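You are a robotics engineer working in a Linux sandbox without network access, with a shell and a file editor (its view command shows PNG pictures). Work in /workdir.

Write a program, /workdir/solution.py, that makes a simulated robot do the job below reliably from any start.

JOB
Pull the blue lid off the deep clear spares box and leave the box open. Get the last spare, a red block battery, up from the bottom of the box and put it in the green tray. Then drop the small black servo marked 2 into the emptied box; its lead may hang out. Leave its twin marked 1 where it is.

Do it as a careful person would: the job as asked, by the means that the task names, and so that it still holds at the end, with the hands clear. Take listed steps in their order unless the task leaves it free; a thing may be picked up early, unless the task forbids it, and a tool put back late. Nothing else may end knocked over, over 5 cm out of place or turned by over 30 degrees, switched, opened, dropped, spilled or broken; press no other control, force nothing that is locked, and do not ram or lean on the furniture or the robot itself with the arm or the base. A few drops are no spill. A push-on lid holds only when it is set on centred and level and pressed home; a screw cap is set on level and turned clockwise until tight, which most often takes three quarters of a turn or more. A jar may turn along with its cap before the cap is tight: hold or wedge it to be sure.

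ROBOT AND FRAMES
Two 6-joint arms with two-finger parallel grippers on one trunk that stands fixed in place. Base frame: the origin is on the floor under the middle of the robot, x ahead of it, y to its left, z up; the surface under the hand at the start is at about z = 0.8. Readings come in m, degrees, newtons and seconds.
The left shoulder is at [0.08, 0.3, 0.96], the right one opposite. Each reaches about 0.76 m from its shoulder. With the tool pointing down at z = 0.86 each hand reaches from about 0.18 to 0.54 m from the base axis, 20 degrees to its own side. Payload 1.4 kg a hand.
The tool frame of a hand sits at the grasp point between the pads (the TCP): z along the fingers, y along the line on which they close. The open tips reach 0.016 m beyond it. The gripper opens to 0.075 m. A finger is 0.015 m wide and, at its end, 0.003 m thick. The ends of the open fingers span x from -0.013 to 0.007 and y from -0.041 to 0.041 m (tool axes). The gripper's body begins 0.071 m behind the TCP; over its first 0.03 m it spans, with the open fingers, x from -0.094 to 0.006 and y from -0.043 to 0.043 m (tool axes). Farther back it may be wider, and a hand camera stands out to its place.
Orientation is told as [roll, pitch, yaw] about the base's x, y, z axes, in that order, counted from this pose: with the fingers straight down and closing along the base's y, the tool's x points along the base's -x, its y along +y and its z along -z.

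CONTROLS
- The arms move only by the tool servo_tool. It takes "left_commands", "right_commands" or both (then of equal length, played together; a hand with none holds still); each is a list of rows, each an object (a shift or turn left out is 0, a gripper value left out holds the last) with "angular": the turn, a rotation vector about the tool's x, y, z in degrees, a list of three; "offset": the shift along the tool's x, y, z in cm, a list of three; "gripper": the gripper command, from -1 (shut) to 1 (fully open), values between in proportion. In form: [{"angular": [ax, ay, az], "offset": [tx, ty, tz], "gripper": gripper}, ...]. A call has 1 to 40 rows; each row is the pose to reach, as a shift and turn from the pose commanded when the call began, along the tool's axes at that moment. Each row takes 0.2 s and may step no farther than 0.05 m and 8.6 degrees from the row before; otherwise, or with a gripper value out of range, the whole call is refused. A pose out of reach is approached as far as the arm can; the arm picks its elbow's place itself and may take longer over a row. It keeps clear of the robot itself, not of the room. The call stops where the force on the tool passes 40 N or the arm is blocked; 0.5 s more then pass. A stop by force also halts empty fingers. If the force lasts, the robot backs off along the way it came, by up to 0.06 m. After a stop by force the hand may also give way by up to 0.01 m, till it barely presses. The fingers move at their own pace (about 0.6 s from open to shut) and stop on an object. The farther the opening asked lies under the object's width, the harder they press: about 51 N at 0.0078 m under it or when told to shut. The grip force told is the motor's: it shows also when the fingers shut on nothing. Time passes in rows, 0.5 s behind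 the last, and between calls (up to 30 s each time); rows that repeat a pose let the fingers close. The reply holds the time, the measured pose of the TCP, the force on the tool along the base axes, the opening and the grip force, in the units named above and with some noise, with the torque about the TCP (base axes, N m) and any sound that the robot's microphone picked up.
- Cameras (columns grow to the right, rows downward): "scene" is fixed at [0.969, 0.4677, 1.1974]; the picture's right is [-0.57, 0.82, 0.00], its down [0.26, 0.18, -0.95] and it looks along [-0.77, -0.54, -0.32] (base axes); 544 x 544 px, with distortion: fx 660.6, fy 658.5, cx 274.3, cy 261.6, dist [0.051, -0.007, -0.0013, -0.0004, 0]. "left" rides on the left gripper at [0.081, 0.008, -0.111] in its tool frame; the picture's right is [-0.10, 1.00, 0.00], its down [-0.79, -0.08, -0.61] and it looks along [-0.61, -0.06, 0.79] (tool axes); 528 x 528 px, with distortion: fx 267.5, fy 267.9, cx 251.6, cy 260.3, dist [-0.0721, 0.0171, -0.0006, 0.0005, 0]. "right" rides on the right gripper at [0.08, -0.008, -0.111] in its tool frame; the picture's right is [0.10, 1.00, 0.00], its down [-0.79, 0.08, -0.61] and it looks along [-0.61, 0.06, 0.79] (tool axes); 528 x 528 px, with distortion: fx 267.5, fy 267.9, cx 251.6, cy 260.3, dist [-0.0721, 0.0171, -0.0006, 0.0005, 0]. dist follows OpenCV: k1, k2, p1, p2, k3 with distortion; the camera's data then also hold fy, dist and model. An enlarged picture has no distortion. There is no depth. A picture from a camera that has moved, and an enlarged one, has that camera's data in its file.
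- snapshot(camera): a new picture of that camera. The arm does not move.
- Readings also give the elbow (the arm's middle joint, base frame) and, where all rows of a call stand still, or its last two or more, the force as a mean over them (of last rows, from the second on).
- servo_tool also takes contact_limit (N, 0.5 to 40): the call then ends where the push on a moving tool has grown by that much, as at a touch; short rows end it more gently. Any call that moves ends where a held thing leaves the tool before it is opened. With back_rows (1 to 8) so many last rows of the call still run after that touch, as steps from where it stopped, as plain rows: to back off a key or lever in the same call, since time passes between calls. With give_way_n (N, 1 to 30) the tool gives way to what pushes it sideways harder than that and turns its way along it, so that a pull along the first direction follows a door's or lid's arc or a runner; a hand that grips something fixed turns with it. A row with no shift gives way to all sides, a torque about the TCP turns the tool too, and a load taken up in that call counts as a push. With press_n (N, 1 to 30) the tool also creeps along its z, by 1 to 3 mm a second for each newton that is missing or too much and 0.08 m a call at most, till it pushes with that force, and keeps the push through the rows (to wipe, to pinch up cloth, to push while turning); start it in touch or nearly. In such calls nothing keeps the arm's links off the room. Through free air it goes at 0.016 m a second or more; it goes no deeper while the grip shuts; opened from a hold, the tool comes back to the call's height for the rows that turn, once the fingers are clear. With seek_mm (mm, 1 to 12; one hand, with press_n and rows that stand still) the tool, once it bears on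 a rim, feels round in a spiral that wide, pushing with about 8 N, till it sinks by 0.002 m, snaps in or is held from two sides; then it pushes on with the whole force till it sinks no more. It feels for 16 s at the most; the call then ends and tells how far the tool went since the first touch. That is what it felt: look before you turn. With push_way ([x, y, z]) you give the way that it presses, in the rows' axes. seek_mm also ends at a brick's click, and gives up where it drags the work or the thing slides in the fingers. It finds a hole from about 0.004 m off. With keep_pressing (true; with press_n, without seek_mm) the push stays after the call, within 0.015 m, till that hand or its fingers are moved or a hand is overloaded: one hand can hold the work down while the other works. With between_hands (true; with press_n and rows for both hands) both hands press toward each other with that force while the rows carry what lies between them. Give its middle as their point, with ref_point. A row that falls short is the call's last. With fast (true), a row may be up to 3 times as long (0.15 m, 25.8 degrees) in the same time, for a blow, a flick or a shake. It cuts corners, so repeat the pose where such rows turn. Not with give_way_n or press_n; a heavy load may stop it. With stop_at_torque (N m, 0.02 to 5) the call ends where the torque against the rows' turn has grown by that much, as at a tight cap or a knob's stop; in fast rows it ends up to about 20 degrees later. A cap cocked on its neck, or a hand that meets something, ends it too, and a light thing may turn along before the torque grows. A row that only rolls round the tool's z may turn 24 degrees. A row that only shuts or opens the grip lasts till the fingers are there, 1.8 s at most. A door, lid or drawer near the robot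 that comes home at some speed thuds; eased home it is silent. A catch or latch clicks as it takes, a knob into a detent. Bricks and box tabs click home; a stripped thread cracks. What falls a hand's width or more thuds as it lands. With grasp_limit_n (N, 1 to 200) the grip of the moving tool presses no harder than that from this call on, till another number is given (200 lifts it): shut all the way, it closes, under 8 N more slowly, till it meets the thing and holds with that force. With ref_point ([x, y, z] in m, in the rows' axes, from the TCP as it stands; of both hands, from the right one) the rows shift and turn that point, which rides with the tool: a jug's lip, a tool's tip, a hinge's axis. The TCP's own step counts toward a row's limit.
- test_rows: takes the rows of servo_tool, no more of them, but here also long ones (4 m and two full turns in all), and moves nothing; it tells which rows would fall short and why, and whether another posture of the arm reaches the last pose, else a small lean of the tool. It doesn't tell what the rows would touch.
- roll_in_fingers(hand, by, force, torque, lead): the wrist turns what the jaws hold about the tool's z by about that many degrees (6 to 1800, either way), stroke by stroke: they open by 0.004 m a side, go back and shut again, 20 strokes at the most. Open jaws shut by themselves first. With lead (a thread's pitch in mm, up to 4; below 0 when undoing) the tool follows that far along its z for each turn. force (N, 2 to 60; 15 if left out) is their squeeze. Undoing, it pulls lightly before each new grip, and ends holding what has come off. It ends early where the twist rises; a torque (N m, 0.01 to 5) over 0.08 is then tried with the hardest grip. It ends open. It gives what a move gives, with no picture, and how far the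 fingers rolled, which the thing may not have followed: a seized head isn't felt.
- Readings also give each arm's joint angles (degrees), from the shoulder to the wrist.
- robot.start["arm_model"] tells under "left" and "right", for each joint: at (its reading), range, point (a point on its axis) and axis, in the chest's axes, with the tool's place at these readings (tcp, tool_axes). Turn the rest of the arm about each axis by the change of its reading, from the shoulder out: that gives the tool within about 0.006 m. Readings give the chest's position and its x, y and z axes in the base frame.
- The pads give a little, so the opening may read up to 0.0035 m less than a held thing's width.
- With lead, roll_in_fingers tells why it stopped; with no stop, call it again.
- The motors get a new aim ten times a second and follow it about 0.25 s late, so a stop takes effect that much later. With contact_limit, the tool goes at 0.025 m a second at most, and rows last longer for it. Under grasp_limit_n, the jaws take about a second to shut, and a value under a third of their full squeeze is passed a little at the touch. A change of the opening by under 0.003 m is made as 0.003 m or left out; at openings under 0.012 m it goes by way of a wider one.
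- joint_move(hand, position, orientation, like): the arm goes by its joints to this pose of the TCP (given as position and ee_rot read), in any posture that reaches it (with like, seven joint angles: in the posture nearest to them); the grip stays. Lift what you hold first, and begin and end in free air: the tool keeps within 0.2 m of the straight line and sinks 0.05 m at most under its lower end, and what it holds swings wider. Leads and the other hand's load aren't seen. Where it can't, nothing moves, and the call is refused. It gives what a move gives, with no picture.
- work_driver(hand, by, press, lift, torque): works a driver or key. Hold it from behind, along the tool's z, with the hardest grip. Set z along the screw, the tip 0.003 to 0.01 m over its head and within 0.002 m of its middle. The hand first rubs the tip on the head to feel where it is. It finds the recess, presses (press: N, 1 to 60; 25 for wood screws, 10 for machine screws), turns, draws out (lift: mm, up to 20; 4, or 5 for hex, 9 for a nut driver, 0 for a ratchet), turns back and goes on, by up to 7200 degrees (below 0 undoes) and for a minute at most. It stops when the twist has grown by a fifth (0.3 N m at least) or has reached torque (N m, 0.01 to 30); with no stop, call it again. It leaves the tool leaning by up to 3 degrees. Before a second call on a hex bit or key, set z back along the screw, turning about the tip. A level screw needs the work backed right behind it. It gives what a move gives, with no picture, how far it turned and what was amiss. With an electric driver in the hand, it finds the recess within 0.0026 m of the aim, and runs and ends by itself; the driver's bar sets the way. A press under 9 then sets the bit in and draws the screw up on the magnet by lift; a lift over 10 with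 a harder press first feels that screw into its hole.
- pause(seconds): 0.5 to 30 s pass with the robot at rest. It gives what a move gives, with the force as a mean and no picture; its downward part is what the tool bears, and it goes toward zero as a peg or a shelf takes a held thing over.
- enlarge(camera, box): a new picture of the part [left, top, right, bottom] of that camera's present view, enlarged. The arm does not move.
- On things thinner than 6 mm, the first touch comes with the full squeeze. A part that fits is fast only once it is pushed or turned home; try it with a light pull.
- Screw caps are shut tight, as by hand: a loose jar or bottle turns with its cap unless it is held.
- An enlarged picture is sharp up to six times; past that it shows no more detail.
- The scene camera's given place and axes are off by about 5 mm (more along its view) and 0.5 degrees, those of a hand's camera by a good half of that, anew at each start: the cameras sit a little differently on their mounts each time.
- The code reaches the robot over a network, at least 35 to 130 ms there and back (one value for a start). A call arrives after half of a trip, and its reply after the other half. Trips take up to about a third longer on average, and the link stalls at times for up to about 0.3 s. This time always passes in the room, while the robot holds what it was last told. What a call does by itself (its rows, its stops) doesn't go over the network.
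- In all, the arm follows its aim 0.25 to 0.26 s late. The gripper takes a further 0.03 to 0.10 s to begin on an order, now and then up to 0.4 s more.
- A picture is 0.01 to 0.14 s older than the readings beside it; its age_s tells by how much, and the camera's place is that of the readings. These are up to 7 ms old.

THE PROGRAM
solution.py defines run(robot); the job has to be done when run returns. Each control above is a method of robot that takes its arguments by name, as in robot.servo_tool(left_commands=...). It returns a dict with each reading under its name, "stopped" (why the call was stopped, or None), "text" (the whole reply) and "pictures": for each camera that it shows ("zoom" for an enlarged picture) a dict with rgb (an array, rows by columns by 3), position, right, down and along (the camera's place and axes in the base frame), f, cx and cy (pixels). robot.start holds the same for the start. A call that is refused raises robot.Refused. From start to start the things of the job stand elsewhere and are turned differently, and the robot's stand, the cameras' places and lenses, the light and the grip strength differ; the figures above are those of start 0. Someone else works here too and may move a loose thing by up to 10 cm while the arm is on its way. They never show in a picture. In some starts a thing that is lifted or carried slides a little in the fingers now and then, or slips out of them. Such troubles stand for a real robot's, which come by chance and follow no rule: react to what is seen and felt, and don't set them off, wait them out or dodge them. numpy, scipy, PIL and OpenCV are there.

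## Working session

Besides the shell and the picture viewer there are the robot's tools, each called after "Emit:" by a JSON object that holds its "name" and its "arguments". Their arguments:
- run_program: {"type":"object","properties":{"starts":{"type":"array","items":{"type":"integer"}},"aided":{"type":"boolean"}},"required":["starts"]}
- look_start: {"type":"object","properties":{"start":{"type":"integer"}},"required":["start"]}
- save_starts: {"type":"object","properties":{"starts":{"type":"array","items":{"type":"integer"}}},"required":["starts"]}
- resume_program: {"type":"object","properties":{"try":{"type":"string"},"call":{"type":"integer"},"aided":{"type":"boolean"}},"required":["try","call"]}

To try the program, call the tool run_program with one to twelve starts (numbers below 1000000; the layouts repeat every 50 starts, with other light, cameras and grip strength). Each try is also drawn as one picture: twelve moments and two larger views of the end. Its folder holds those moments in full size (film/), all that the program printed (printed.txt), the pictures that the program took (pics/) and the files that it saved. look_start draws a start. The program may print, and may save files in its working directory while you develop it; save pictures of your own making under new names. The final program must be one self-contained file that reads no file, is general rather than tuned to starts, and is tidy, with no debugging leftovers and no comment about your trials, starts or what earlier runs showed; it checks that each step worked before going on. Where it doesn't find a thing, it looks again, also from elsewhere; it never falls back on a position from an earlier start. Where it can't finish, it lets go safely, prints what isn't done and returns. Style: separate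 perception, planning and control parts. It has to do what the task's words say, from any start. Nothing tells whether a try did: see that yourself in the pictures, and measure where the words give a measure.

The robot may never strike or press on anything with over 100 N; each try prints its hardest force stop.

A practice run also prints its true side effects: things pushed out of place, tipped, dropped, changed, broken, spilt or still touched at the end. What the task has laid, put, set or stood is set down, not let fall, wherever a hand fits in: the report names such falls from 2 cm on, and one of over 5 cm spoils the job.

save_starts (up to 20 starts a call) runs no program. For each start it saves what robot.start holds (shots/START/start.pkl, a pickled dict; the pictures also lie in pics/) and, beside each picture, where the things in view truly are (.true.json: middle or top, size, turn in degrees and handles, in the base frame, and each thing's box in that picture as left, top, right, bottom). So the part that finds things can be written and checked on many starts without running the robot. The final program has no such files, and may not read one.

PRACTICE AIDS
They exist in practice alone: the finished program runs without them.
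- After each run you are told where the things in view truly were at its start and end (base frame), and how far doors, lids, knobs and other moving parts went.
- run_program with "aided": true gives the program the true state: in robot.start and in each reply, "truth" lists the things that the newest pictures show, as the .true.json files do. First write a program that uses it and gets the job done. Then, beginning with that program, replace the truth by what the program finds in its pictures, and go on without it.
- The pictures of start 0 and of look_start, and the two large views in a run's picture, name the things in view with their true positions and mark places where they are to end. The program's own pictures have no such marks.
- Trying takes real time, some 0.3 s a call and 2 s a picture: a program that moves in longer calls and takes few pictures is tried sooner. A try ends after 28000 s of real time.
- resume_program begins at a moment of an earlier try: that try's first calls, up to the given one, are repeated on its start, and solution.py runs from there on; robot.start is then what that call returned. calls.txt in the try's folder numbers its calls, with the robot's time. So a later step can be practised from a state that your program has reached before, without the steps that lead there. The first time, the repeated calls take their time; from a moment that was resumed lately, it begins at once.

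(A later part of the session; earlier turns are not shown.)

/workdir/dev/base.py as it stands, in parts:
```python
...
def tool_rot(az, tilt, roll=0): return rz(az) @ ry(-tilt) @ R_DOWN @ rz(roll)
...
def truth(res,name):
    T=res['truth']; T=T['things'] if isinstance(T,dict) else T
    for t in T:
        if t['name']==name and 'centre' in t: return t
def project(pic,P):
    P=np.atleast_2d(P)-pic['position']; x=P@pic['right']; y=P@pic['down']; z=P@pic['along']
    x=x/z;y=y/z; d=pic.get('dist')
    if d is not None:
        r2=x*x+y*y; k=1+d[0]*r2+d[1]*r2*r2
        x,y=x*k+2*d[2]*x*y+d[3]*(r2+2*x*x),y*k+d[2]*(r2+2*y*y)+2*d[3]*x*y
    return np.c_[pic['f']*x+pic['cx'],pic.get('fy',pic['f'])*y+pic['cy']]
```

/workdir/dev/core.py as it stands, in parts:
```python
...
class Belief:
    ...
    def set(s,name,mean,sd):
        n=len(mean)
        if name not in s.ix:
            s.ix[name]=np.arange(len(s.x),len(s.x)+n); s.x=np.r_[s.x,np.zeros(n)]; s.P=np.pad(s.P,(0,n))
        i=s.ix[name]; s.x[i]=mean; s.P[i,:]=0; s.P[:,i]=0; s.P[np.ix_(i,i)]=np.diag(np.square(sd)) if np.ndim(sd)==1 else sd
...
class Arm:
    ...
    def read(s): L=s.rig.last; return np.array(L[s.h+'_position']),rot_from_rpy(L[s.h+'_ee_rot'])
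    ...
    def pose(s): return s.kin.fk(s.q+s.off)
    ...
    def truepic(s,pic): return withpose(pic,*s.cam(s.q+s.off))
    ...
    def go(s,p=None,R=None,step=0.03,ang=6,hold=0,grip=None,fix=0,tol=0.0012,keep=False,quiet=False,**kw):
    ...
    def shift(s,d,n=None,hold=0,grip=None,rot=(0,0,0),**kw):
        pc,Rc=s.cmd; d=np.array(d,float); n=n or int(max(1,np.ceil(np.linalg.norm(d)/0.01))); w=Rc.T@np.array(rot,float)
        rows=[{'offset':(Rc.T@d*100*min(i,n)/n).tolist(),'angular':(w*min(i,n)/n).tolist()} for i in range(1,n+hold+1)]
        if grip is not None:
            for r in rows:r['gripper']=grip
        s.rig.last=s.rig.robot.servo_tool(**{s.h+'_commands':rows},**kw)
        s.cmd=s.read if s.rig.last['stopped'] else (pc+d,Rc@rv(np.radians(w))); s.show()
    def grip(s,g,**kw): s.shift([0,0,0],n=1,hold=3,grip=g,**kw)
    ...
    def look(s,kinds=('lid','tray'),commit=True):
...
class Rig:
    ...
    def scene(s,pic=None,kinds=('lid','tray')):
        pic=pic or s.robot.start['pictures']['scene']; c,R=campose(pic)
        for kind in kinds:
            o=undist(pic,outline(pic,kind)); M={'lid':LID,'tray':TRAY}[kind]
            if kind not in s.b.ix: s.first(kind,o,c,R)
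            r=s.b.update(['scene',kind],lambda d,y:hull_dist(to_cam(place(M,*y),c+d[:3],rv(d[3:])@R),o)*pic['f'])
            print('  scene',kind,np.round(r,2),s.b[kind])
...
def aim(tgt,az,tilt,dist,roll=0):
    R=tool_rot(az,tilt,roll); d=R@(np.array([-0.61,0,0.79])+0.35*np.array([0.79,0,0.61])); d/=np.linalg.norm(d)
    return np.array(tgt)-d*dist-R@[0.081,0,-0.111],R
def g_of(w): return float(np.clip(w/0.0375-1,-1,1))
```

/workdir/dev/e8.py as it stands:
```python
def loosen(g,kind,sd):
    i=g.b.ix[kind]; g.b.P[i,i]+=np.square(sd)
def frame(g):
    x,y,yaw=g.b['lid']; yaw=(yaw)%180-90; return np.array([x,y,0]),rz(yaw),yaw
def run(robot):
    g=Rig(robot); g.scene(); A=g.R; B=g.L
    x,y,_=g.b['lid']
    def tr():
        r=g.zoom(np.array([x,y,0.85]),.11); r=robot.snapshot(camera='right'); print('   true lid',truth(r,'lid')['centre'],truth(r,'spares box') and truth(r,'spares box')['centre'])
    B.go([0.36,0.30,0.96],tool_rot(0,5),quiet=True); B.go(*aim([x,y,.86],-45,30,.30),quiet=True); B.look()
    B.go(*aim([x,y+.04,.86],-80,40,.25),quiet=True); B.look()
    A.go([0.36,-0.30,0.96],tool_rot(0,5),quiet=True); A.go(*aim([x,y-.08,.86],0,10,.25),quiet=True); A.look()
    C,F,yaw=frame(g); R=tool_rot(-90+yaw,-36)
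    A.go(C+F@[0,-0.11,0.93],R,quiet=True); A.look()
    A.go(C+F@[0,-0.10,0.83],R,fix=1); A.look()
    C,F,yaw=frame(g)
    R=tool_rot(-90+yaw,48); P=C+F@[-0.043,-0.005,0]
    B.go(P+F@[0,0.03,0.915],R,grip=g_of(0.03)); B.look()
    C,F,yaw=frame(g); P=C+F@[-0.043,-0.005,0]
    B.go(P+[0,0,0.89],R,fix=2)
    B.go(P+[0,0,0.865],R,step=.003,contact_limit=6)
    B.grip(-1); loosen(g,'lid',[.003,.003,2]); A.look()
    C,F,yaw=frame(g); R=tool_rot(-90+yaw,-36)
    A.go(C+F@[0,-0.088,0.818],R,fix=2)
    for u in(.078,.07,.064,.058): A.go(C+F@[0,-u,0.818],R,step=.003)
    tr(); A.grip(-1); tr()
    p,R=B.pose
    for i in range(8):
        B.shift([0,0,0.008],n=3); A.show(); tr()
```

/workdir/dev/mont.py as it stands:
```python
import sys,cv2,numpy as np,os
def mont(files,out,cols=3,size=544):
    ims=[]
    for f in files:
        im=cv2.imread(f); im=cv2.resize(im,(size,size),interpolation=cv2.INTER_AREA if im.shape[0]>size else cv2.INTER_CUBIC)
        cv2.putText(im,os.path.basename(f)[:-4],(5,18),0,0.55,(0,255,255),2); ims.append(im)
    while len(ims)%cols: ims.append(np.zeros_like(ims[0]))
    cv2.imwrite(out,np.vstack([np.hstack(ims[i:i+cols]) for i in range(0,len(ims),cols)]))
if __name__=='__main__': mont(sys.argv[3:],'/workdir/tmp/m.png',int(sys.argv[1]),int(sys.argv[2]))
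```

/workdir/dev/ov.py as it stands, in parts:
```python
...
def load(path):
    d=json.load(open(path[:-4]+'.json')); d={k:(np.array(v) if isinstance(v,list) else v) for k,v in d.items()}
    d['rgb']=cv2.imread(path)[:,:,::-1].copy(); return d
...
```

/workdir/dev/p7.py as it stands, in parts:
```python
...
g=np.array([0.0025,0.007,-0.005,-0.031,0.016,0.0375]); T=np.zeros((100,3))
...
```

```bash
cd /workdir; D=$(ls -d runs/* | tail -1); head -32 $D/printed.txt | tail -26| cut -c1-180; Z=($(ls $D/pics/*zoom.png)); python3 dev/mont.py 3 500 ${Z[1]} ${Z[3]} ${Z[4]} ${Z[5]} ${Z[7]} ${Z[9]}
```

```text
20.1 r [ 0.378  -0.2555  0.8275] e=[ 0.8 -0.7 -2.5][-0.4 -0.1  0.1] F=[-1.6, 1.1, 2.6] op=0.0749 gf=0.1 q=[-14.  34. 113.  47.  56.  67.]  
21.0 r [ 0.3776 -0.2555  0.8288] e=[ 0.5 -0.7 -1.2][-0.1  0.1 -0.2] F=[3.1, -1.8, -3.7] op=0.0749 gf=0.1 q=[-15.  34. 113.  47.  55.  67.]  
  look right lid 190 [0.19 3.92] [ 0.3841 -0.1502 90.5016] [-0.7 -0.6  0.3 -1.4  0.3  4.1] [ 0.02  0.19 -0.13 -0.2   0.13 -0.09]
23.8 l [ 0.3406 -0.1244  0.9152] e=[-0.3  1.2  0.2][0.1 0.1 0.2] F=[-3.5, 5.1, -1.2] op=0.03 gf=0.3 q=[ 51.  24.  97.  11.  60. -28.]  
  look left lid 201 [0.19 5.37] [ 0.3831 -0.1493 90.7462] [-1.5  3.9 -4.1  7.1  2.  -0.8] [-0.15 -0.01  0.16  0.23 -0.02 -0.08]
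26.1 l [ 0.3402 -0.1547  0.8896] e=[ 0.1  0.2 -0.4][ 0.2 -0.  -0.2] F=[-3.3, 7.3, 0.4] op=0.03 gf=0.1 q=[ 54.  31.  93.   8.  61. -26.]  
28.8 l [ 0.3464 -0.1608  0.8766] e=[ 6.2 -5.9 11.6][-1.9 -1.4  0. ] F=[-0.8, 0.9, 3.2] op=0.03 gf=0.0 q=[ 54.  33.  95.   1.  61. -26.]  
30.4 l [ 0.345  -0.1615  0.8767]  F=[0.8, 1.2, 4.0] op=0.0106 gf=50.6 q=[ 54.  33.  95.   1.  61. -26.]  
  look right lid 182 [0.18 2.26] [ 0.3872 -0.1495 91.2374] [-0.5 -0.5  0.3 -1.4  0.3  4. ] [ 0.04  0.22 -0.08 -0.17  0.11 -0.1 ]
32.5 r [ 0.3888 -0.2376  0.8177] e=[-0.2 -0.1 -0.3][ 0.2 -0.   0.1] F=[-4.9, 0.9, 3.4] op=0.0749 gf=0.0 q=[-12.  36. 113.  43.  55.  70.]  
34.0 r [ 0.3895 -0.2291  0.8183] e=[ 0.7 -1.6  0.3][0.1 0.  0. ] F=[4.7, -2.2, -2.6] op=0.0749 gf=0.1 q=[-10.  35. 114.  42.  54.  71.]  
35.4 r [ 0.3879 -0.2201  0.8182] e=[-0.8 -0.6  0.2][0.  0.1 0.1] F=[3.4, -2.2, -2.0] op=0.0749 gf=0.0 q=[ -9.  34. 115.  40.  54.  73.]  
36.7 r [ 0.3889 -0.2153  0.818 ] e=[ 0.3 -1.9 -0. ][-0.1  0.   0.1] F=[3.8, -1.8, -1.2] op=0.0749 gf=0.0 q=[ -8.  34. 115.  39.  54.  74.]  
37.9 r [ 0.3897 -0.2103  0.8181] e=[ 1.3 -2.8  0.1][-0.2 -0.4 -0.5] F=[4.2, -3.3, -2.1] op=0.0749 gf=0.0 q=[ -7.  33. 116.  38.  54.  76.]  
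   true lid [0.384, -0.151, 0.859] [0.384, -0.151, 0.83]
39.9 r [ 0.3896 -0.2102  0.8181]  F=[1.9, -2.5, 0.0] op=0.0737 gf=46.1 q=[ -7.  33. 116.  38.  54.  76.]  
   true lid [0.384, -0.151, 0.859] [0.385, -0.151, 0.83]
41.4 l [ 0.3451 -0.1614  0.8776]  F=[-1.8, 2.7, 1.5] op=0.0106 gf=51.5 q=[ 54.  32.  95.   1.  61. -26.]  
41.4 r [ 0.3896 -0.2101  0.8181]  F=[1.7, -2.6, -0.2] op=0.0737 gf=46.8 q=[ -7.  33. 116.  38.  54.  76.]  
   true lid [0.384, -0.15, 0.859] [0.385, -0.15, 0.83]
43.1 l [ 0.3448 -0.1602  0.8786]  F=[-1.0, 0.7, -0.6] op=0.0106 gf=50.9 q=[ 54.  32.  95.   3.  61. -26.]  
43.1 r [ 0.3894 -0.2088  0.8183]  F=[1.5, -1.3, 0.3] op=0.0737 gf=46.9 q=[ -7.  33. 116.  38.  54.  76.]  
   true lid [0.384, -0.149, 0.859] [0.384, -0.149, 0.83]
44.6 l [ 0.3434 -0.1586  0.88  ]  F=[0.9, -0.4, -2.3] op=0.0106 gf=50.9 q=[ 54.  32.  94.   4.  61. -26.]  
44.6 r [ 0.3883 -0.2067  0.8183]  F=[1.7, -0.2, -0.4] op=0.0737 gf=46.1 q=[ -6.  33. 116.  38.  54.  77.]  
   true lid [0.383, -0.147, 0.86] [0.383, -0.146, 0.831]
```

View /workdir/tmp/m.png

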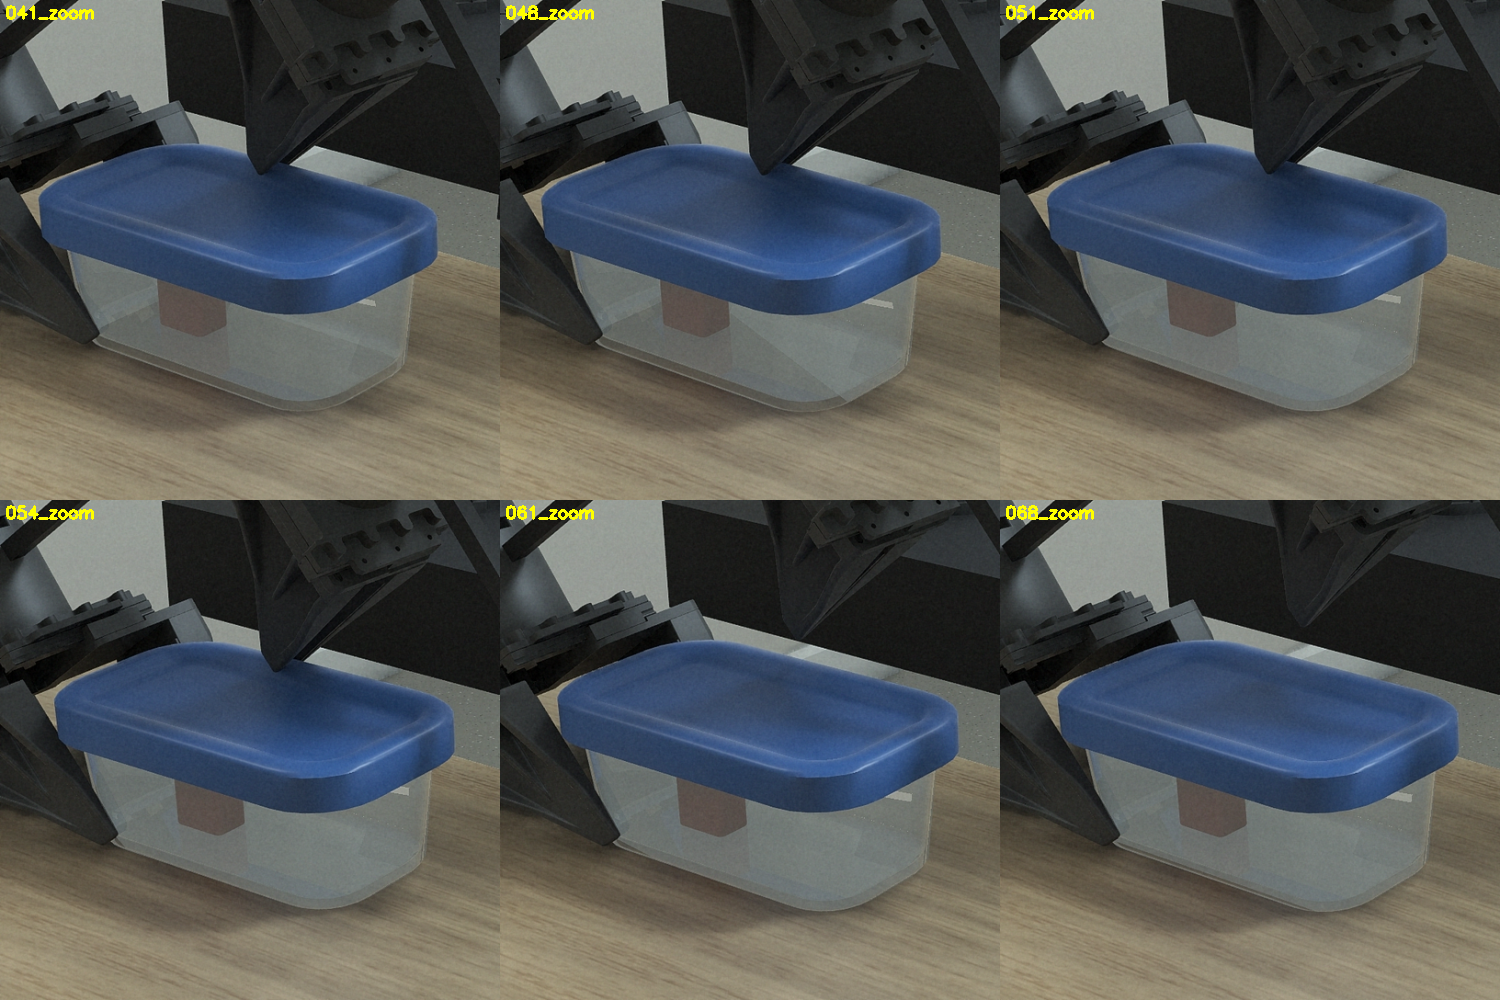

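```bash
cd /workdir; python3 - <<'EOF'
s=open('dev/e8.py').read()
a=s.index('    p,R=B.pose')
s=s[:a]+'''    p,R=B.pose
    for k in range(3):
        for i in range(14):
            B.shift([0,0,0.004],n=2)
            if 'pop' in g.last['text'] or g.last['left_opening']<.004: break
        tr()
        if g.last['left_opening']>.004: break
        B.grip(g_of(.03)); loosen(g,'lid',[.003,.003,2]); B.go(B.pose[0]+[0,0.01,.02],R,quiet=True); A.look(); C,F,yaw=frame(g); P=C+F@[-0.043,-0.005,0]
        B.go(P+[0,0,0.89],R,fix=2,quiet=True); B.go(P+[0,0,0.870],R,step=.003); B.grip(-1)
    B.shift([0,0,0.03],n=6); tr()
'''
s=s.replace("B.go(P+[0,0,0.865],R,step=.003,contact_limit=6)","B.go(P+[0,0,0.870],R,step=.003)")
open('dev/e8.py','w').write(s)
EOF
cat dev/base.py dev/sil.py dev/core.py dev/e8.py > solution.py
```

```text
(no output)
```

Emit:
{"name": "run_program", "arguments": {"starts": [0], "aided": true}}

```text
start 0: the program ran to its end; ended at 53 s after 51 calls; force stops 0; side effects: tub is still touched; tub/cap is still touched; picture: runs/016_start0/film.png
truly, at the start (base frame, m): spares box middle [0.38, -0.15, 0.83], turned -90.0 degrees; block battery middle [0.38, -0.18, 0.828], turned -90.0 degrees; passed parts tray top [0.386, 0.12, 0.803], turned 52.0 degrees; number two micro servo middle [0.635, 0.048, 0.806], turned -39.0 degrees; lid middle [0.38, -0.15, 0.859], turned -90.0 degrees; brass standoff middle [0.547, 0.333, 0.802], turned -50.0 degrees; wire offcut middle [0.55, -0.361, 0.801], turned -80.0 degrees; passed parts tray middle [0.386, 0.12, 0.811], turned 52.0 degrees; small nylon gear middle [0.58, 0.27, 0.804], turned -90.0 degrees; wire offcut middle [0.585, -0.381, 0.801], turned -30.0 degrees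; splitter board middle [0.565, -0.175, 0.804], turned -102.0 degrees; splitter board middle [0.64, -0.25, 0.804], turned -82.0 degrees; power bank middle [0.561, 0.087, 0.807], turned -84.0 degrees; big speed controller middle [0.635, 0.129, 0.805], turned -63.0 degrees; motor wire middle [0.621, 0.089, 0.803]; capacitor wire middle [0.636, 0.106, 0.803]
truly, at the end (base frame, m): spares box middle [0.378, -0.144, 0.832], turned -89.0 degrees; block battery middle [0.378, -0.174, 0.83], turned -89.0 degrees; passed parts tray top [0.386, 0.12, 0.803], turned 52.0 degrees; number two micro servo middle [0.635, 0.048, 0.806], turned -39.0 degrees; lid middle [0.375, -0.141, 0.898], turned -90.0 degrees; splitter board middle [0.565, -0.175, 0.804], turned -102.0 degrees; wire offcut middle [0.55, -0.361, 0.801], turned -80.0 degrees; cable tie middle [0.566, -0.035, 0.802], turned 91.0 degrees; splitter board middle [0.64, -0.25, 0.804], turned -82.0 degrees; wire offcut middle [0.585, -0.381, 0.801], turned -30.0 degrees; passed parts tray middle [0.386, 0.12, 0.811], turned 52.0 degrees; servo lead middle [0.617, -0.013, 0.803]; power bank middle [0.561, 0.087, 0.807], turned -84.0 degrees; servo lead middle [0.684, 0.008, 0.804]; solder reel middle [0.717, -0.339, 0.812], turned -100.0 degrees; number two servo shaft middle [0.65, 0.057, 0.806], turned to 20.0 degrees (shut -90.0, open 90.0)
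truly, parts that move: number two servo shaft turns from -90 (shut) to 90 (open) degrees: 20 at the start, 20 to 20 on the way, 20 at the end
2.  95.   3.  61. -26.]  
29.8 l [ 0.3437 -0.1614  0.8774]  F=[-0.7, 2.6, 2.4] op=0.0106 gf=50.6 q=[ 54.  32.  95.   3.  60. -26.]  
  look right lid 180 [0.19 0.62] [ 0.3859 -0.1523 90.4733] [-0.9 -0.2 -0.3 -0.9  0.6  4. ] [-0.04  0.17 -0.07 -0.14  0.02 -0.19]
31.9 r [ 0.3857 -0.2403  0.8182] e=[-0.9  0.   0.2][-0.1 -0.1  0. ] F=[-0.4, -0.3, 2.6] op=0.0749 gf=0.0 q=[-12.  34. 115.  42.  55.  70.]  
33.4 r [ 0.3873 -0.2332  0.8177] e=[ 0.8 -2.9 -0.3][-0.1  0.1  0. ] F=[2.9, -2.0, -1.2] op=0.0749 gf=0.1 q=[-10.  34. 115.  41.  54.  72.]  
34.8 r [ 0.3852 -0.2233  0.8179] e=[-1.3 -1.  -0.1][-0.2  0.1  0.1] F=[3.2, -2.4, -1.4] op=0.0749 gf=0.0 q=[ -9.  33. 117.  39.  54.  73.]  
36.0 r [ 0.3873 -0.2177  0.8179] e=[ 0.9 -1.3 -0.1][-0.1 -0.1 -0.2] F=[3.3, -2.1, -1.4] op=0.0749 gf=0.0 q=[ -8.  33. 117.  38.  54.  75.]  
37.3 r [ 0.388  -0.2126  0.8177] e=[ 1.6 -2.3 -0.3][-0.2 -0.5 -0.5] F=[0.9, -1.4, -0.7] op=0.0749 gf=0.1 q=[ -7.  33. 118.  36.  54.  76.]  
   true lid [0.381, -0.15, 0.859] [0.381, -0.15, 0.83]
39.2 r [ 0.3879 -0.2126  0.8179]  F=[1.3, -3.4, -0.3] op=0.0737 gf=46.7 q=[ -7.  33. 118.  36.  54.  76.]  
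   true lid [0.381, -0.15, 0.859] [0.381, -0.15, 0.83]
40.5 l [ 0.3439 -0.1616  0.8776]  F=[-2.3, 3.0, 1.9] op=0.0106 gf=51.5 q=[ 54.  32.  95.   3.  60. -26.]  
41.5 l [ 0.3436 -0.1615  0.8781]  F=[-1.4, 1.4, 0.4] op=0.0106 gf=51.2 q=[ 54.  32.  95.   3.  60. -26.]  
42.7 l [ 0.343  -0.1615  0.8786]  F=[2.4, -2.1, 0.2] op=0.0106 gf=51.3 q=[ 54.  32.  95.   4.  60. -26.]  
43.8 l [ 0.3425 -0.1615  0.8787]  F=[-0.7, 0.0, -1.0] op=0.0106 gf=50.5 q=[ 54.  32.  94.   4.  60. -26.]  
44.8 l [ 0.3422 -0.1606  0.8793]  F=[-0.2, -0.1, -3.8] op=0.0106 gf=50.9 q=[ 54.  32.  94.   4.  61. -26.]  
45.9 l [ 0.3412 -0.1598  0.8799]  F=[-1.0, 2.1, -2.5] op=0.0106 gf=50.9 q=[ 54.  32.  94.   5.  61. -26.]  
46.9 l [ 0.3413 -0.1585  0.8816]  F=[-2.9, 3.3, -3.9] op=0.0106 gf=51.4 q=[ 54.  32.  93.   7.  61. -26.]  
48.0 l [ 0.3407 -0.1578  0.8834]  F=[0.9, -1.7, -5.9] op=0.0106 gf=51.1 q=[ 54.  32.  93.   8.  61. -26.]  
49.0 l [ 0.34   -0.1577  0.8836]  F=[0.6, -0.7, -4.0] op=0.0106 gf=50.3 q=[ 54.  32.  93.   8.  61. -26.]  
50.1 l [ 0.3397 -0.1574  0.8917]  F=[-0.5, 1.5, -4.0] op=0.0106 gf=51.3 q=[ 54.  31.  92.   9.  61. -26.]  ['heard: pop']
   true lid [0.378, -0.144, 0.87] [0.377, -0.144, 0.833]
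52.2 l [ 0.3379 -0.1539  0.9204]  F=[0.7, -0.2, -4.0] op=0.0106 gf=50.9 q=[ 54.  29.  88.  17.  61. -26.]  
   true lid [0.375, -0.141, 0.898] [0.378, -0.144, 0.832]
```

```bash
cd /workdir; D=$(ls -d runs/* | tail -1); sed -n 12,32p $D/printed.txt | cut -c1-180; python3 dev/mont.py 3 500 $(ls $D/pics/*zoom.png | tail -3) $(ls $D/pics/*right.png | tail -3)
```

```text
  look left lid 205 [0.18 6.38] [ 0.3846 -0.1522 90.5187] [-1.5  4.6 -5.1  7.4  2.  -0.9] [-0.13 -0.06  0.18  0.27 -0.04 -0.04]
26.1 l [ 0.3421 -0.1577  0.8902] e=[ 0.5 -0.1  0.2][ 0.1 -0.  -0. ] F=[-1.4, 3.8, 1.4] op=0.03 gf=0.0 q=[ 54.  31.  93.   8.  61. -26.]  
28.1 l [ 0.3437 -0.1618  0.8773] e=[ 2.1 -4.3  7.3][-1.4 -0.6 -0.2] F=[1.1, -0.7, 3.7] op=0.03 gf=0.1 q=[ 54.  32.  95.   3.  61. -26.]  
29.8 l [ 0.3437 -0.1614  0.8774]  F=[-0.7, 2.6, 2.4] op=0.0106 gf=50.6 q=[ 54.  32.  95.   3.  60. -26.]  
  look right lid 180 [0.19 0.62] [ 0.3859 -0.1523 90.4733] [-0.9 -0.2 -0.3 -0.9  0.6  4. ] [-0.04  0.17 -0.07 -0.14  0.02 -0.19]
31.9 r [ 0.3857 -0.2403  0.8182] e=[-0.9  0.   0.2][-0.1 -0.1  0. ] F=[-0.4, -0.3, 2.6] op=0.0749 gf=0.0 q=[-12.  34. 115.  42.  55.  70.]  
33.4 r [ 0.3873 -0.2332  0.8177] e=[ 0.8 -2.9 -0.3][-0.1  0.1  0. ] F=[2.9, -2.0, -1.2] op=0.0749 gf=0.1 q=[-10.  34. 115.  41.  54.  72.]  
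34.8 r [ 0.3852 -0.2233  0.8179] e=[-1.3 -1.  -0.1][-0.2  0.1  0.1] F=[3.2, -2.4, -1.4] op=0.0749 gf=0.0 q=[ -9.  33. 117.  39.  54.  73.]  
36.0 r [ 0.3873 -0.2177  0.8179] e=[ 0.9 -1.3 -0.1][-0.1 -0.1 -0.2] F=[3.3, -2.1, -1.4] op=0.0749 gf=0.0 q=[ -8.  33. 117.  38.  54.  75.]  
37.3 r [ 0.388  -0.2126  0.8177] e=[ 1.6 -2.3 -0.3][-0.2 -0.5 -0.5] F=[0.9, -1.4, -0.7] op=0.0749 gf=0.1 q=[ -7.  33. 118.  36.  54.  76.]  
   true lid [0.381, -0.15, 0.859] [0.381, -0.15, 0.83]
39.2 r [ 0.3879 -0.2126  0.8179]  F=[1.3, -3.4, -0.3] op=0.0737 gf=46.7 q=[ -7.  33. 118.  36.  54.  76.]  
   true lid [0.381, -0.15, 0.859] [0.381, -0.15, 0.83]
40.5 l [ 0.3439 -0.1616  0.8776]  F=[-2.3, 3.0, 1.9] op=0.0106 gf=51.5 q=[ 54.  32.  95.   3.  60. -26.]  
41.5 l [ 0.3436 -0.1615  0.8781]  F=[-1.4, 1.4, 0.4] op=0.0106 gf=51.2 q=[ 54.  32.  95.   3.  60. -26.]  
42.7 l [ 0.343  -0.1615  0.8786]  F=[2.4, -2.1, 0.2] op=0.0106 gf=51.3 q=[ 54.  32.  95.   4.  60. -26.]  
43.8 l [ 0.3425 -0.1615  0.8787]  F=[-0.7, 0.0, -1.0] op=0.0106 gf=50.5 q=[ 54.  32.  94.   4.  60. -26.]  
44.8 l [ 0.3422 -0.1606  0.8793]  F=[-0.2, -0.1, -3.8] op=0.0106 gf=50.9 q=[ 54.  32.  94.   4.  61. -26.]  
45.9 l [ 0.3412 -0.1598  0.8799]  F=[-1.0, 2.1, -2.5] op=0.0106 gf=50.9 q=[ 54.  32.  94.   5.  61. -26.]  
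46.9 l [ 0.3413 -0.1585  0.8816]  F=[-2.9, 3.3, -3.9] op=0.0106 gf=51.4 q=[ 54.  32.  93.   7.  61. -26.]  
48.0 l [ 0.3407 -0.1578  0.8834]  F=[0.9, -1.7, -5.9] op=0.0106 gf=51.1 q=[ 54.  32.  93.   8.  61. -26.]  
```

View /workdir/tmp/m.png

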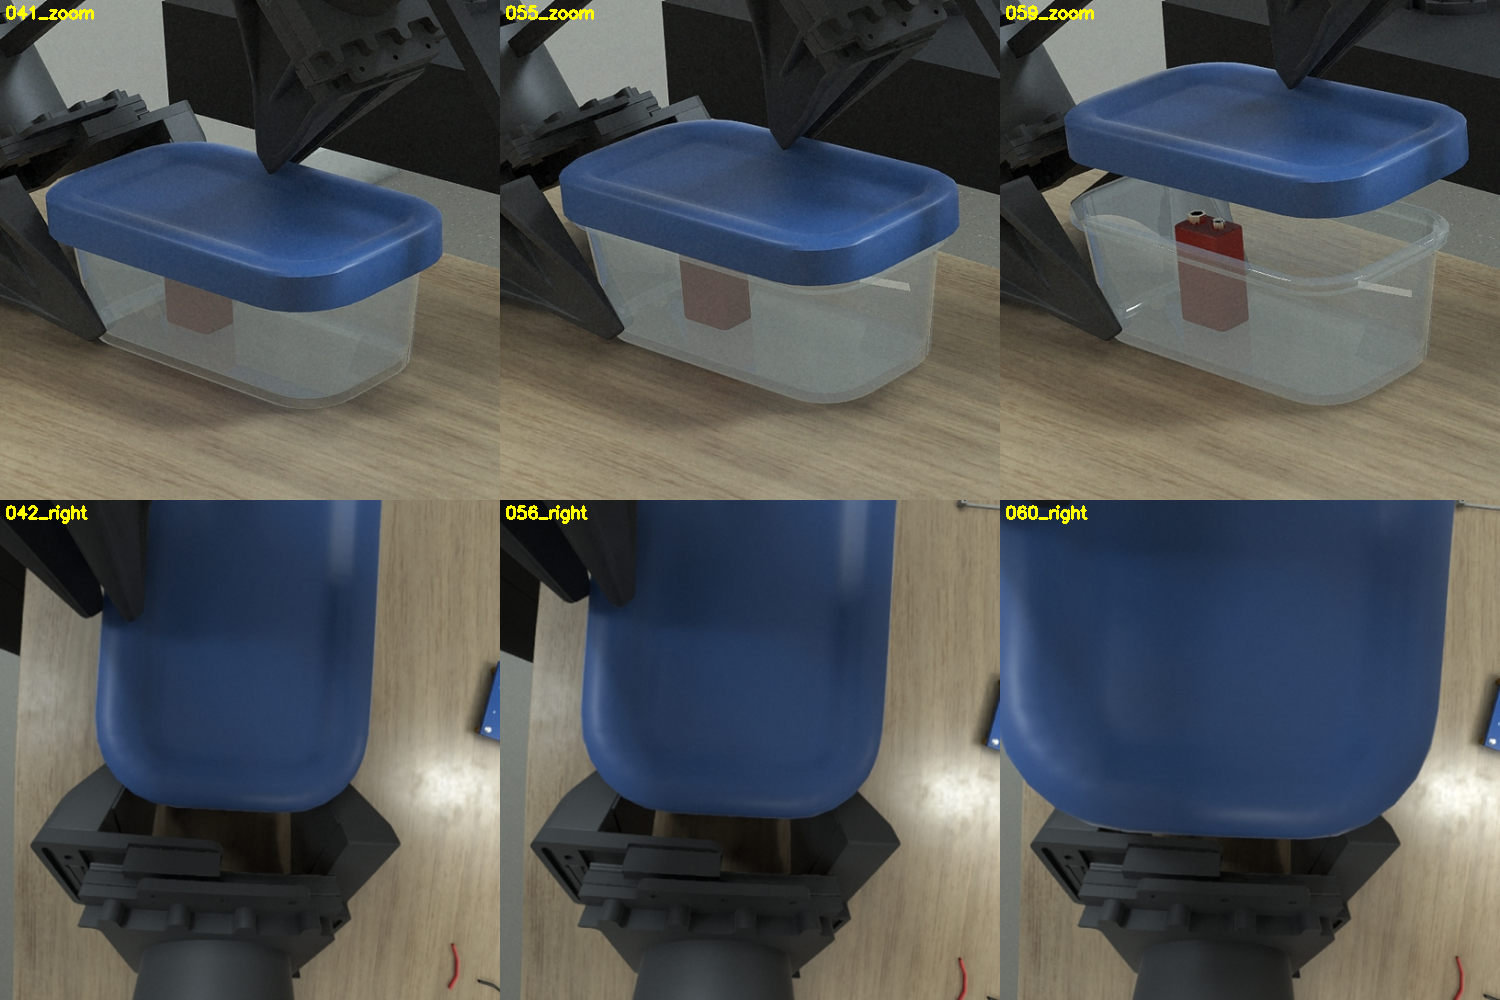

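```bash
cd /workdir; cat > dev/e10.py <<'EOF'
def zoomat(g,A,pic,P,half=0.05):
    tp=A.truepic(pic); u,w=project(tp,np.array(P))[0]; k=int(max(44,half*pic['f']/np.linalg.norm(P-tp['position'])))
    l=int(np.clip(u-k,0,528-2*k)); t=int(np.clip(w-k,0,528-2*k)); return g.robot.enlarge(camera=A.h,box=[l,t,l+2*k,t+2*k])['pictures']['zoom']
def polar(A,r,az,z): return np.r_[A.kin.pt[0][:2]+r*np.array([np.cos(np.radians(az)),np.sin(np.radians(az))]),z]
def run(robot):
    g=Rig(robot); B=g.L
    T=lambda n:truth(robot.start,n)
    c=T('lid')['centre']; g.b.set('lid',[c[0],c[1],90],np.array([.0005,.0005,.3]))
    S=np.array(c)*[1,1,0]+[.255,.198,.806]
    g.scene(); x,y,_=g.b['lid']
    B.go([0.36,0.30,0.96],tool_rot(0,5),quiet=True); B.go(*aim([x,y,.86],-45,30,.30),quiet=True); B.look()
    B.go(*aim([x,y+.04,.86],-70,45,.25),quiet=True); B.look()
    d=S[:2]-B.kin.pt[0][:2]; az=np.degrees(np.arctan2(d[1],d[0])); r=np.linalg.norm(d); print(r,az)
    for rr,z,t,roll in((.5,.95,20,0),(.60,.92,35,0),(.66,.94,45,0),(.66,.98,45,60),(.68,.88,52,0),(.69,.84,55,0)):
        B.go(polar(B,rr,az,z),tool_rot(az,t,roll)); pic=B.look(); zoomat(g,B,pic,S); 
        if t<50: zoomat(g,B,pic,S,.13)
EOF
cat dev/base.py dev/sil.py dev/core.py dev/e10.py > solution.py
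```

```text
(no output)
```

Emit:
{"name": "run_program", "arguments": {"starts": [2], "aided": true}}

```text
start 2: the program crashed; ended at 16 s after 18 calls; force stops 0; side effects: none; picture: runs/017_start2/film.png
truly, at the start (base frame, m): spares box middle [0.48, -0.15, 0.83], turned -90.0 degrees; block battery middle [0.48, -0.18, 0.828], turned -90.0 degrees; passed parts tray top [0.405, 0.061, 0.803], turned -113.0 degrees; number two micro servo middle [0.735, 0.048, 0.806], turned -39.0 degrees; lid middle [0.48, -0.15, 0.859], turned -90.0 degrees; passed parts tray middle [0.405, 0.061, 0.811], turned -113.0 degrees; brass standoff middle [0.647, 0.333, 0.802], turned -50.0 degrees; wire offcut middle [0.65, -0.361, 0.801], turned -80.0 degrees; small nylon gear middle [0.68, 0.27, 0.804], turned -90.0 degrees; splitter board middle [0.665, -0.175, 0.804], turned -102.0 degrees; wire offcut middle [0.685, -0.381, 0.801], turned -30.0 degrees; power bank middle [0.661, 0.087, 0.807], turned -84.0 degrees; splitter board middle [0.74, -0.25, 0.804], turned -82.0 degrees; cable tie middle [0.666, -0.035, 0.802], turned 91.0 degrees; battery pack middle [0.685, 0.55, 0.829], turned -80.0 degrees; big speed controller middle [0.735, 0.129, 0.805], turned -63.0 degrees
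truly, at the end (base frame, m): spares box middle [0.48, -0.15, 0.83], turned -90.0 degrees; block battery middle [0.48, -0.18, 0.828], turned -90.0 degrees; passed parts tray top [0.405, 0.061, 0.803], turned -113.0 degrees; number two micro servo middle [0.735, 0.048, 0.806], turned -39.0 degrees; power bank middle [0.661, 0.087, 0.807], turned -84.0 degrees; motor wire middle [0.721, 0.089, 0.803]; motor wire middle [0.727, 0.091, 0.804]; big controller brake switch middle [0.717, 0.142, 0.804], slid to 0.0 (shut 0.0, open 0.002); capacitor wire middle [0.733, 0.106, 0.802]; capacitor wire middle [0.736, 0.106, 0.803]; big speed controller middle [0.735, 0.129, 0.805], turned -63.0 degrees; number two servo shaft middle [0.75, 0.057, 0.806], turned to 20.0 degrees (shut -90.0, open 90.0); cable tie middle [0.666, -0.035, 0.802], turned 91.0 degrees; lid middle [0.48, -0.15, 0.859], turned -90.0 degrees; servo lead middle [0.717, -0.013, 0.803]; battery lead middle [0.774, 0.127, 0.802]
truly, parts that move: number two servo shaft turns from -90 (shut) to 90 (open) degrees: 20 at the start, 20 to 20 on the way, 20 at the end; big controller brake switch slides from 0 (shut) to 2 (open) mm: 0 at the start, 0 to 0 on the way, 0 at the end
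  scene lid [0.08 1.26] [ 0.48   -0.15   90.0493]
  scene tray [0.23 0.4 ] [ 0.4034  0.0631 66.8042]
  look left lid 115 [0.11 1.81] [ 0.48   -0.15   90.0306] [ 0.4 -0.6  1.1 -0.   1.7  2.5] [ 0.03 -0.01  0.02  0.03  0.03  0.01]
  look left lid 106 [0.12 1.64] [ 0.48   -0.15   90.0788] [ 0.2 -0.7  1.2  0.   1.3  2.2] [-0.02 -0.08  0.02  0.09 -0.03 -0.06]
  look left tray 33 [0.05 2.29] [ 0.4043  0.0625 67.0323] [ 0.2 -0.8  1.3 -0.   1.3  2.1] [-0.02 -0.09  0.03  0.1  -0.02 -0.07]
0.7205997571467812 -20.46949858103645
11.3 l [0.5283 0.1238 0.9495] e=[-0.1 -1.3 -0.5][ 0.  -0.2  0.1] F=[-6.8, 1.8, -1.4] op=0.075 gf=0.0 q=[20. 47. 45. 67. 89. -2.]  
  look left lid 47 [0.08 1.93] [ 0.48   -0.15   90.0935] [ 0.2 -0.9  1.3 -0.1  1.3  2.3] [-0.02 -0.16 -0.13 -0.06 -0.06  0.08]
  look left tray 80 [0.1  5.82] [ 0.4042  0.0627 67.4053] [ 0.2 -0.8  1.4 -0.2  1.2  2.3] [-0.01 -0.11 -0.1  -0.06 -0.11  0.25]
14.1 l [0.6207 0.0902 0.9193] e=[-1.3  0.1 -0.7][ 0.  -0.  -0.1] F=[-10.3, 1.9, -1.2] op=0.075 gf=0.0 q=[20. 61. 30. 53. 89. -3.]  
  unreachable 0.209537955148655 [20.4702 74.2389 16.     62.8984 90.002   0.0007]
Traceback (most recent call last):
  File "solution.py", line 288, in run
    B.go(polar(B,rr,az,z),tool_rot(az,t,roll)); pic=B.look(); zoomat(g,B,pic,S);
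    ~~~~^^^^^^^^^^^^^^^^^^^^^^^^^^^^^^^^^^^^^^
  File "solution.py", line 219, in go
    s.rig.last=s.rig.robot.servo_tool(**{s.h+'_commands':rows},**kw)
               ~~~~~~~~~~~~~~~~~~~~~~^^^^^^^^^^^^^^^^^^^^^^^^^^^^^^^
Refused: row 2 steps farther than a row can; nothing moved
```

```bash
cd /workdir; D=$(ls -d runs/* | tail -1); python3 dev/mont.py 4 450 $(ls $D/pics/*zoom.png) $(ls $D/pics/*left.png | tail -4| sed -n '1p;4p')
```

```text
(no output)
```

View /workdir/tmp/m.png

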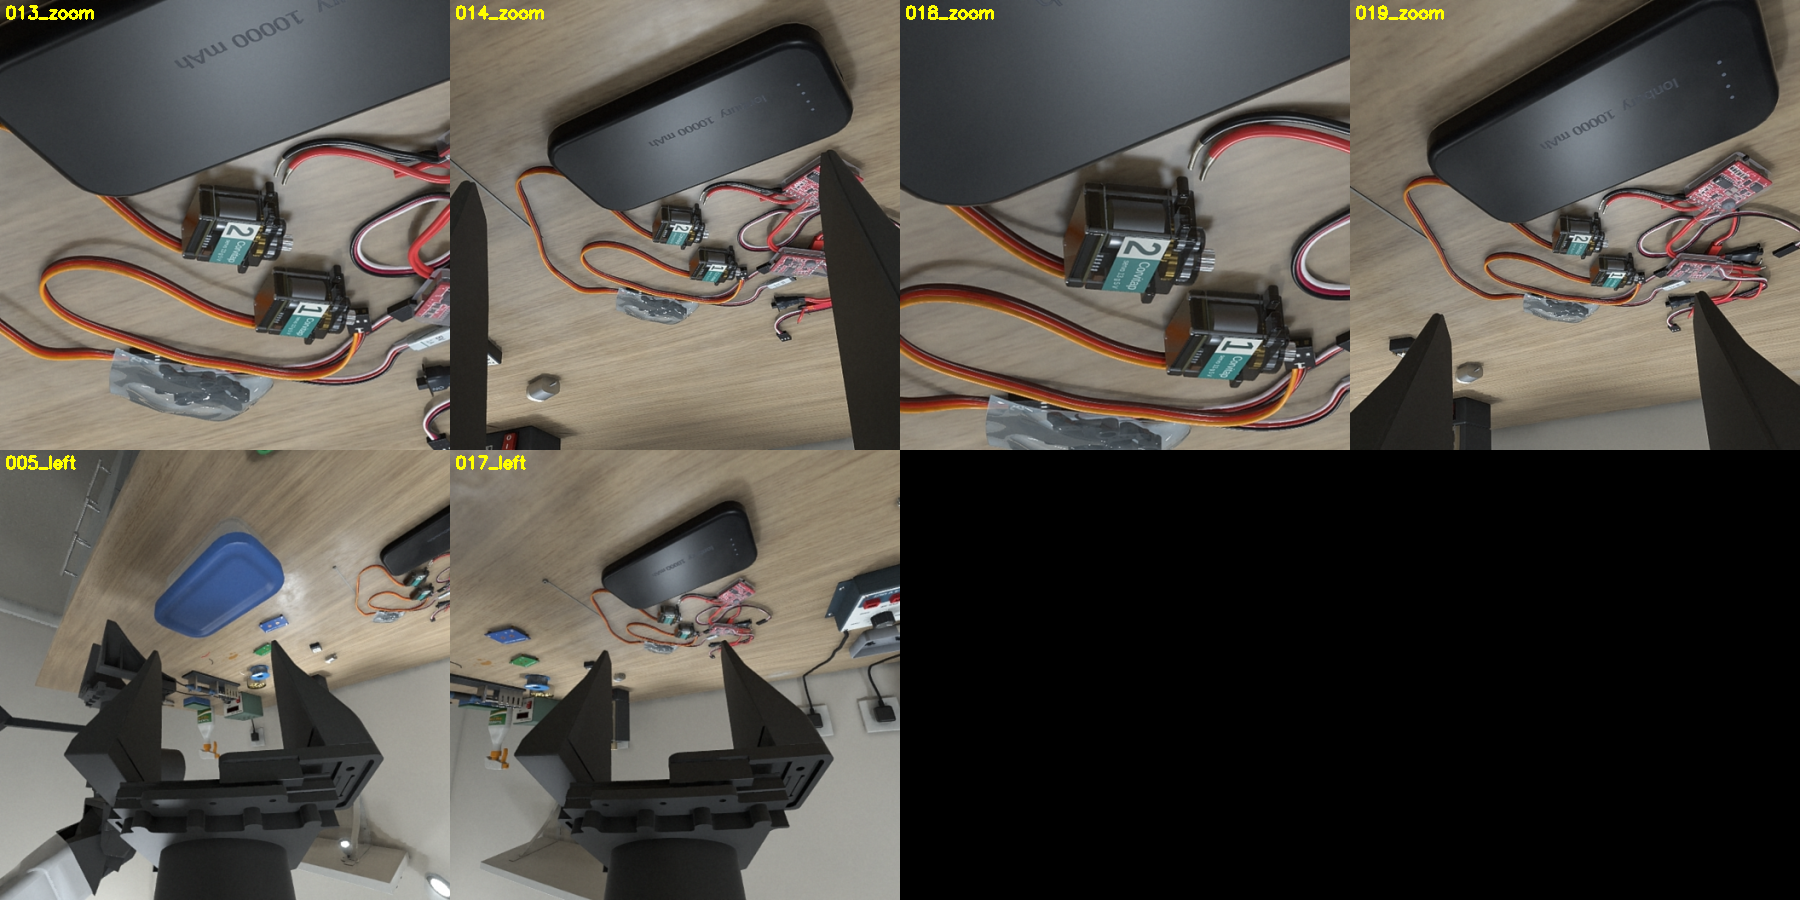

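```bash
cd /workdir; cat dev/ov.py dev/omap.py | head -60; python3 -c "
import json
T=json.load(open('shots/2/pics/000_scene.true.json'))
T=T['things'] if isinstance(T,dict) else T
for t in T:
    if any(k in t['name'] for k in('servo','bag','horn','battery','box','lid')): print({k:v for k,v in t.items() if k not in('box','box_px')})
"; python3 -c "
import cv2;print(cv2.imread('runs/017_start2/pics/018_zoom.png').shape)"; cat runs/017_start2/pics/018_zoom.json;  python3 dev/mont.py 2 800 runs/017_start2/pics/018_zoom.png runs/017_start2/pics/019_zoom.png
```

```text
import sys; sys.path.insert(0,'/workdir/dev')
from base import *
def load(path):
    d=json.load(open(path[:-4]+'.json')); d={k:(np.array(v) if isinstance(v,list) else v) for k,v in d.items()}
    d['rgb']=cv2.imread(path)[:,:,::-1].copy(); return d
def boxpts(c,s,yaw):
    return np.array([c+rz(yaw)@(np.array(s)/2*[a,b,d]) for a in(-1,1) for b in(-1,1) for d in(-1,1)])
def draw(im,pic,c,s,yaw,k=1,col=(0,255,255)):
    P=project(pic,boxpts(np.array(c),s,yaw))*k
    for i in range(8):
        for b in(1,2,4):
            if i&b==0: cv2.line(im,tuple(int(x) for x in P[i]),tuple(int(x) for x in P[i|b]),col,1,cv2.LINE_AA)
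if __name__=='__main__':
    ims=[]
    for f in ['007_right','011_right','015_right','018_left']:
        pic=load(f'runs/005_start0/pics/{f}.png'); im=cv2.resize(pic['rgb'][:,:,::-1],None,fx=1.5,fy=1.5)
        print({k:v for k,v in pic.items() if k!='rgb'})
        for c,s,y in [([.38,-.15,.859],[.17,.098,.017],-90),([.561,.087,.807],[.14,.068,.014],-84),([.635,.048,.806],[.032,.028,.012],-39),([.386,.12,.811],[.15,.1,.022],52),([.565,-.175,.804],[.05,.034,.008],-102)]:
            if (np.array(c)-pic['position'])@pic['along']>0.08: draw(im,pic,c,s,y,1.5)
        ims.append(im)
    cv2.imwrite('tmp/m.png',np.vstack([np.hstack(ims[:2]),np.hstack(ims[2:])]))
import sys; sys.path.insert(0,'/workdir/dev')
from ov import *
exec(open('/workdir/dev/sil.py').read())
def withpose(pic,c,R): return dict(pic,position=c,right=R[:,0],down=R[:,1],along=R[:,2])
def ortho(pic,x0,y0,nx,ny,res,z=0.802):
    X,Y=np.meshgrid(x0-np.arange(nx)*res,y0-np.arange(ny)*res,indexing='ij')
    P=np.c_[X.ravel(),Y.ravel(),np.full(X.size,z)]
    Q=(P-pic['position']); d=Q@pic['along']; bad=(d<0.02)|(np.abs(Q@pic['right'])>1.3*d)|(np.abs(Q@pic['down'])>1.3*d)
    U=project(pic,P).astype(np.float32); U[bad]=-10
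    return cv2.remap(pic['rgb'],U[:,0].reshape(nx,ny),U[:,1].reshape(nx,ny),cv2.INTER_CUBIC)
if __name__=='__main__':
    ims=[]
    for s in (30,2):
        d=pickle.load(open(f'shots/{s}/start.pkl','rb')); pic=d['pictures']['scene']
        T={t['name']:t for t in json.load(open(f'shots/{s}/pics/000_scene.true.json'))['things'] if 'centre' in t}
        S=np.array(T['number two micro servo']['centre'])
        im=ortho(pic,S[0]+0.12,S[1]+0.15,750,800,0.0004)[:,:,::-1].copy()
        for k in range(-3,4):
            cv2.line(im,(375+125*k,0),(375+125*k,750),(255,255,0),1); cv2.line(im,(0,300+125*k),(800,300+125*k),(255,255,0),1)
        ims.append(im)
    cv2.imwrite('tmp/m.png',np.hstack(ims))
{'name': 'spares box', 'centre': [0.48, -0.15, 0.83], 'size': [0.162, 0.09, 0.061], 'yaw': -90.0, 'tilt': 0, 'foot_top_z': [0.8, 0.861]}
{'name': 'block battery', 'centre': [0.48, -0.18, 0.828], 'size': [0.026, 0.018, 0.048], 'yaw': -90.0, 'tilt': 0, 'foot_top_z': [0.804, 0.852]}
{'name': 'number two micro servo', 'centre': [0.735, 0.048, 0.806], 'size': [0.032, 0.012, 0.028], 'yaw': -39.0, 'tilt': 90, 'foot_top_z': [0.8, 0.812]}
{'name': 'lid', 'centre': [0.48, -0.15, 0.859], 'size': [0.17, 0.098, 0.017], 'yaw': -90.0, 'tilt': 0, 'foot_top_z': [0.851, 0.868]}
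{'name': 'battery pack', 'centre': [0.685, 0.55, 0.829], 'size': [0.031, 0.015, 0.058], 'yaw': -80.0, 'tilt': 0, 'foot_top_z': [0.8, 0.858]}
(528, 528, 3)
{"position": [0.5059, 0.1489, 0.9624], "right": [0.4618, 0.8844, 0.0675], "down": [0.2355, -0.1957, 0.952], "along": [0.8552, -0.4237, -0.2986], "f": 1580.9, "cx": 243.5, "cy": 677.5, "age_s": 0.036}
```

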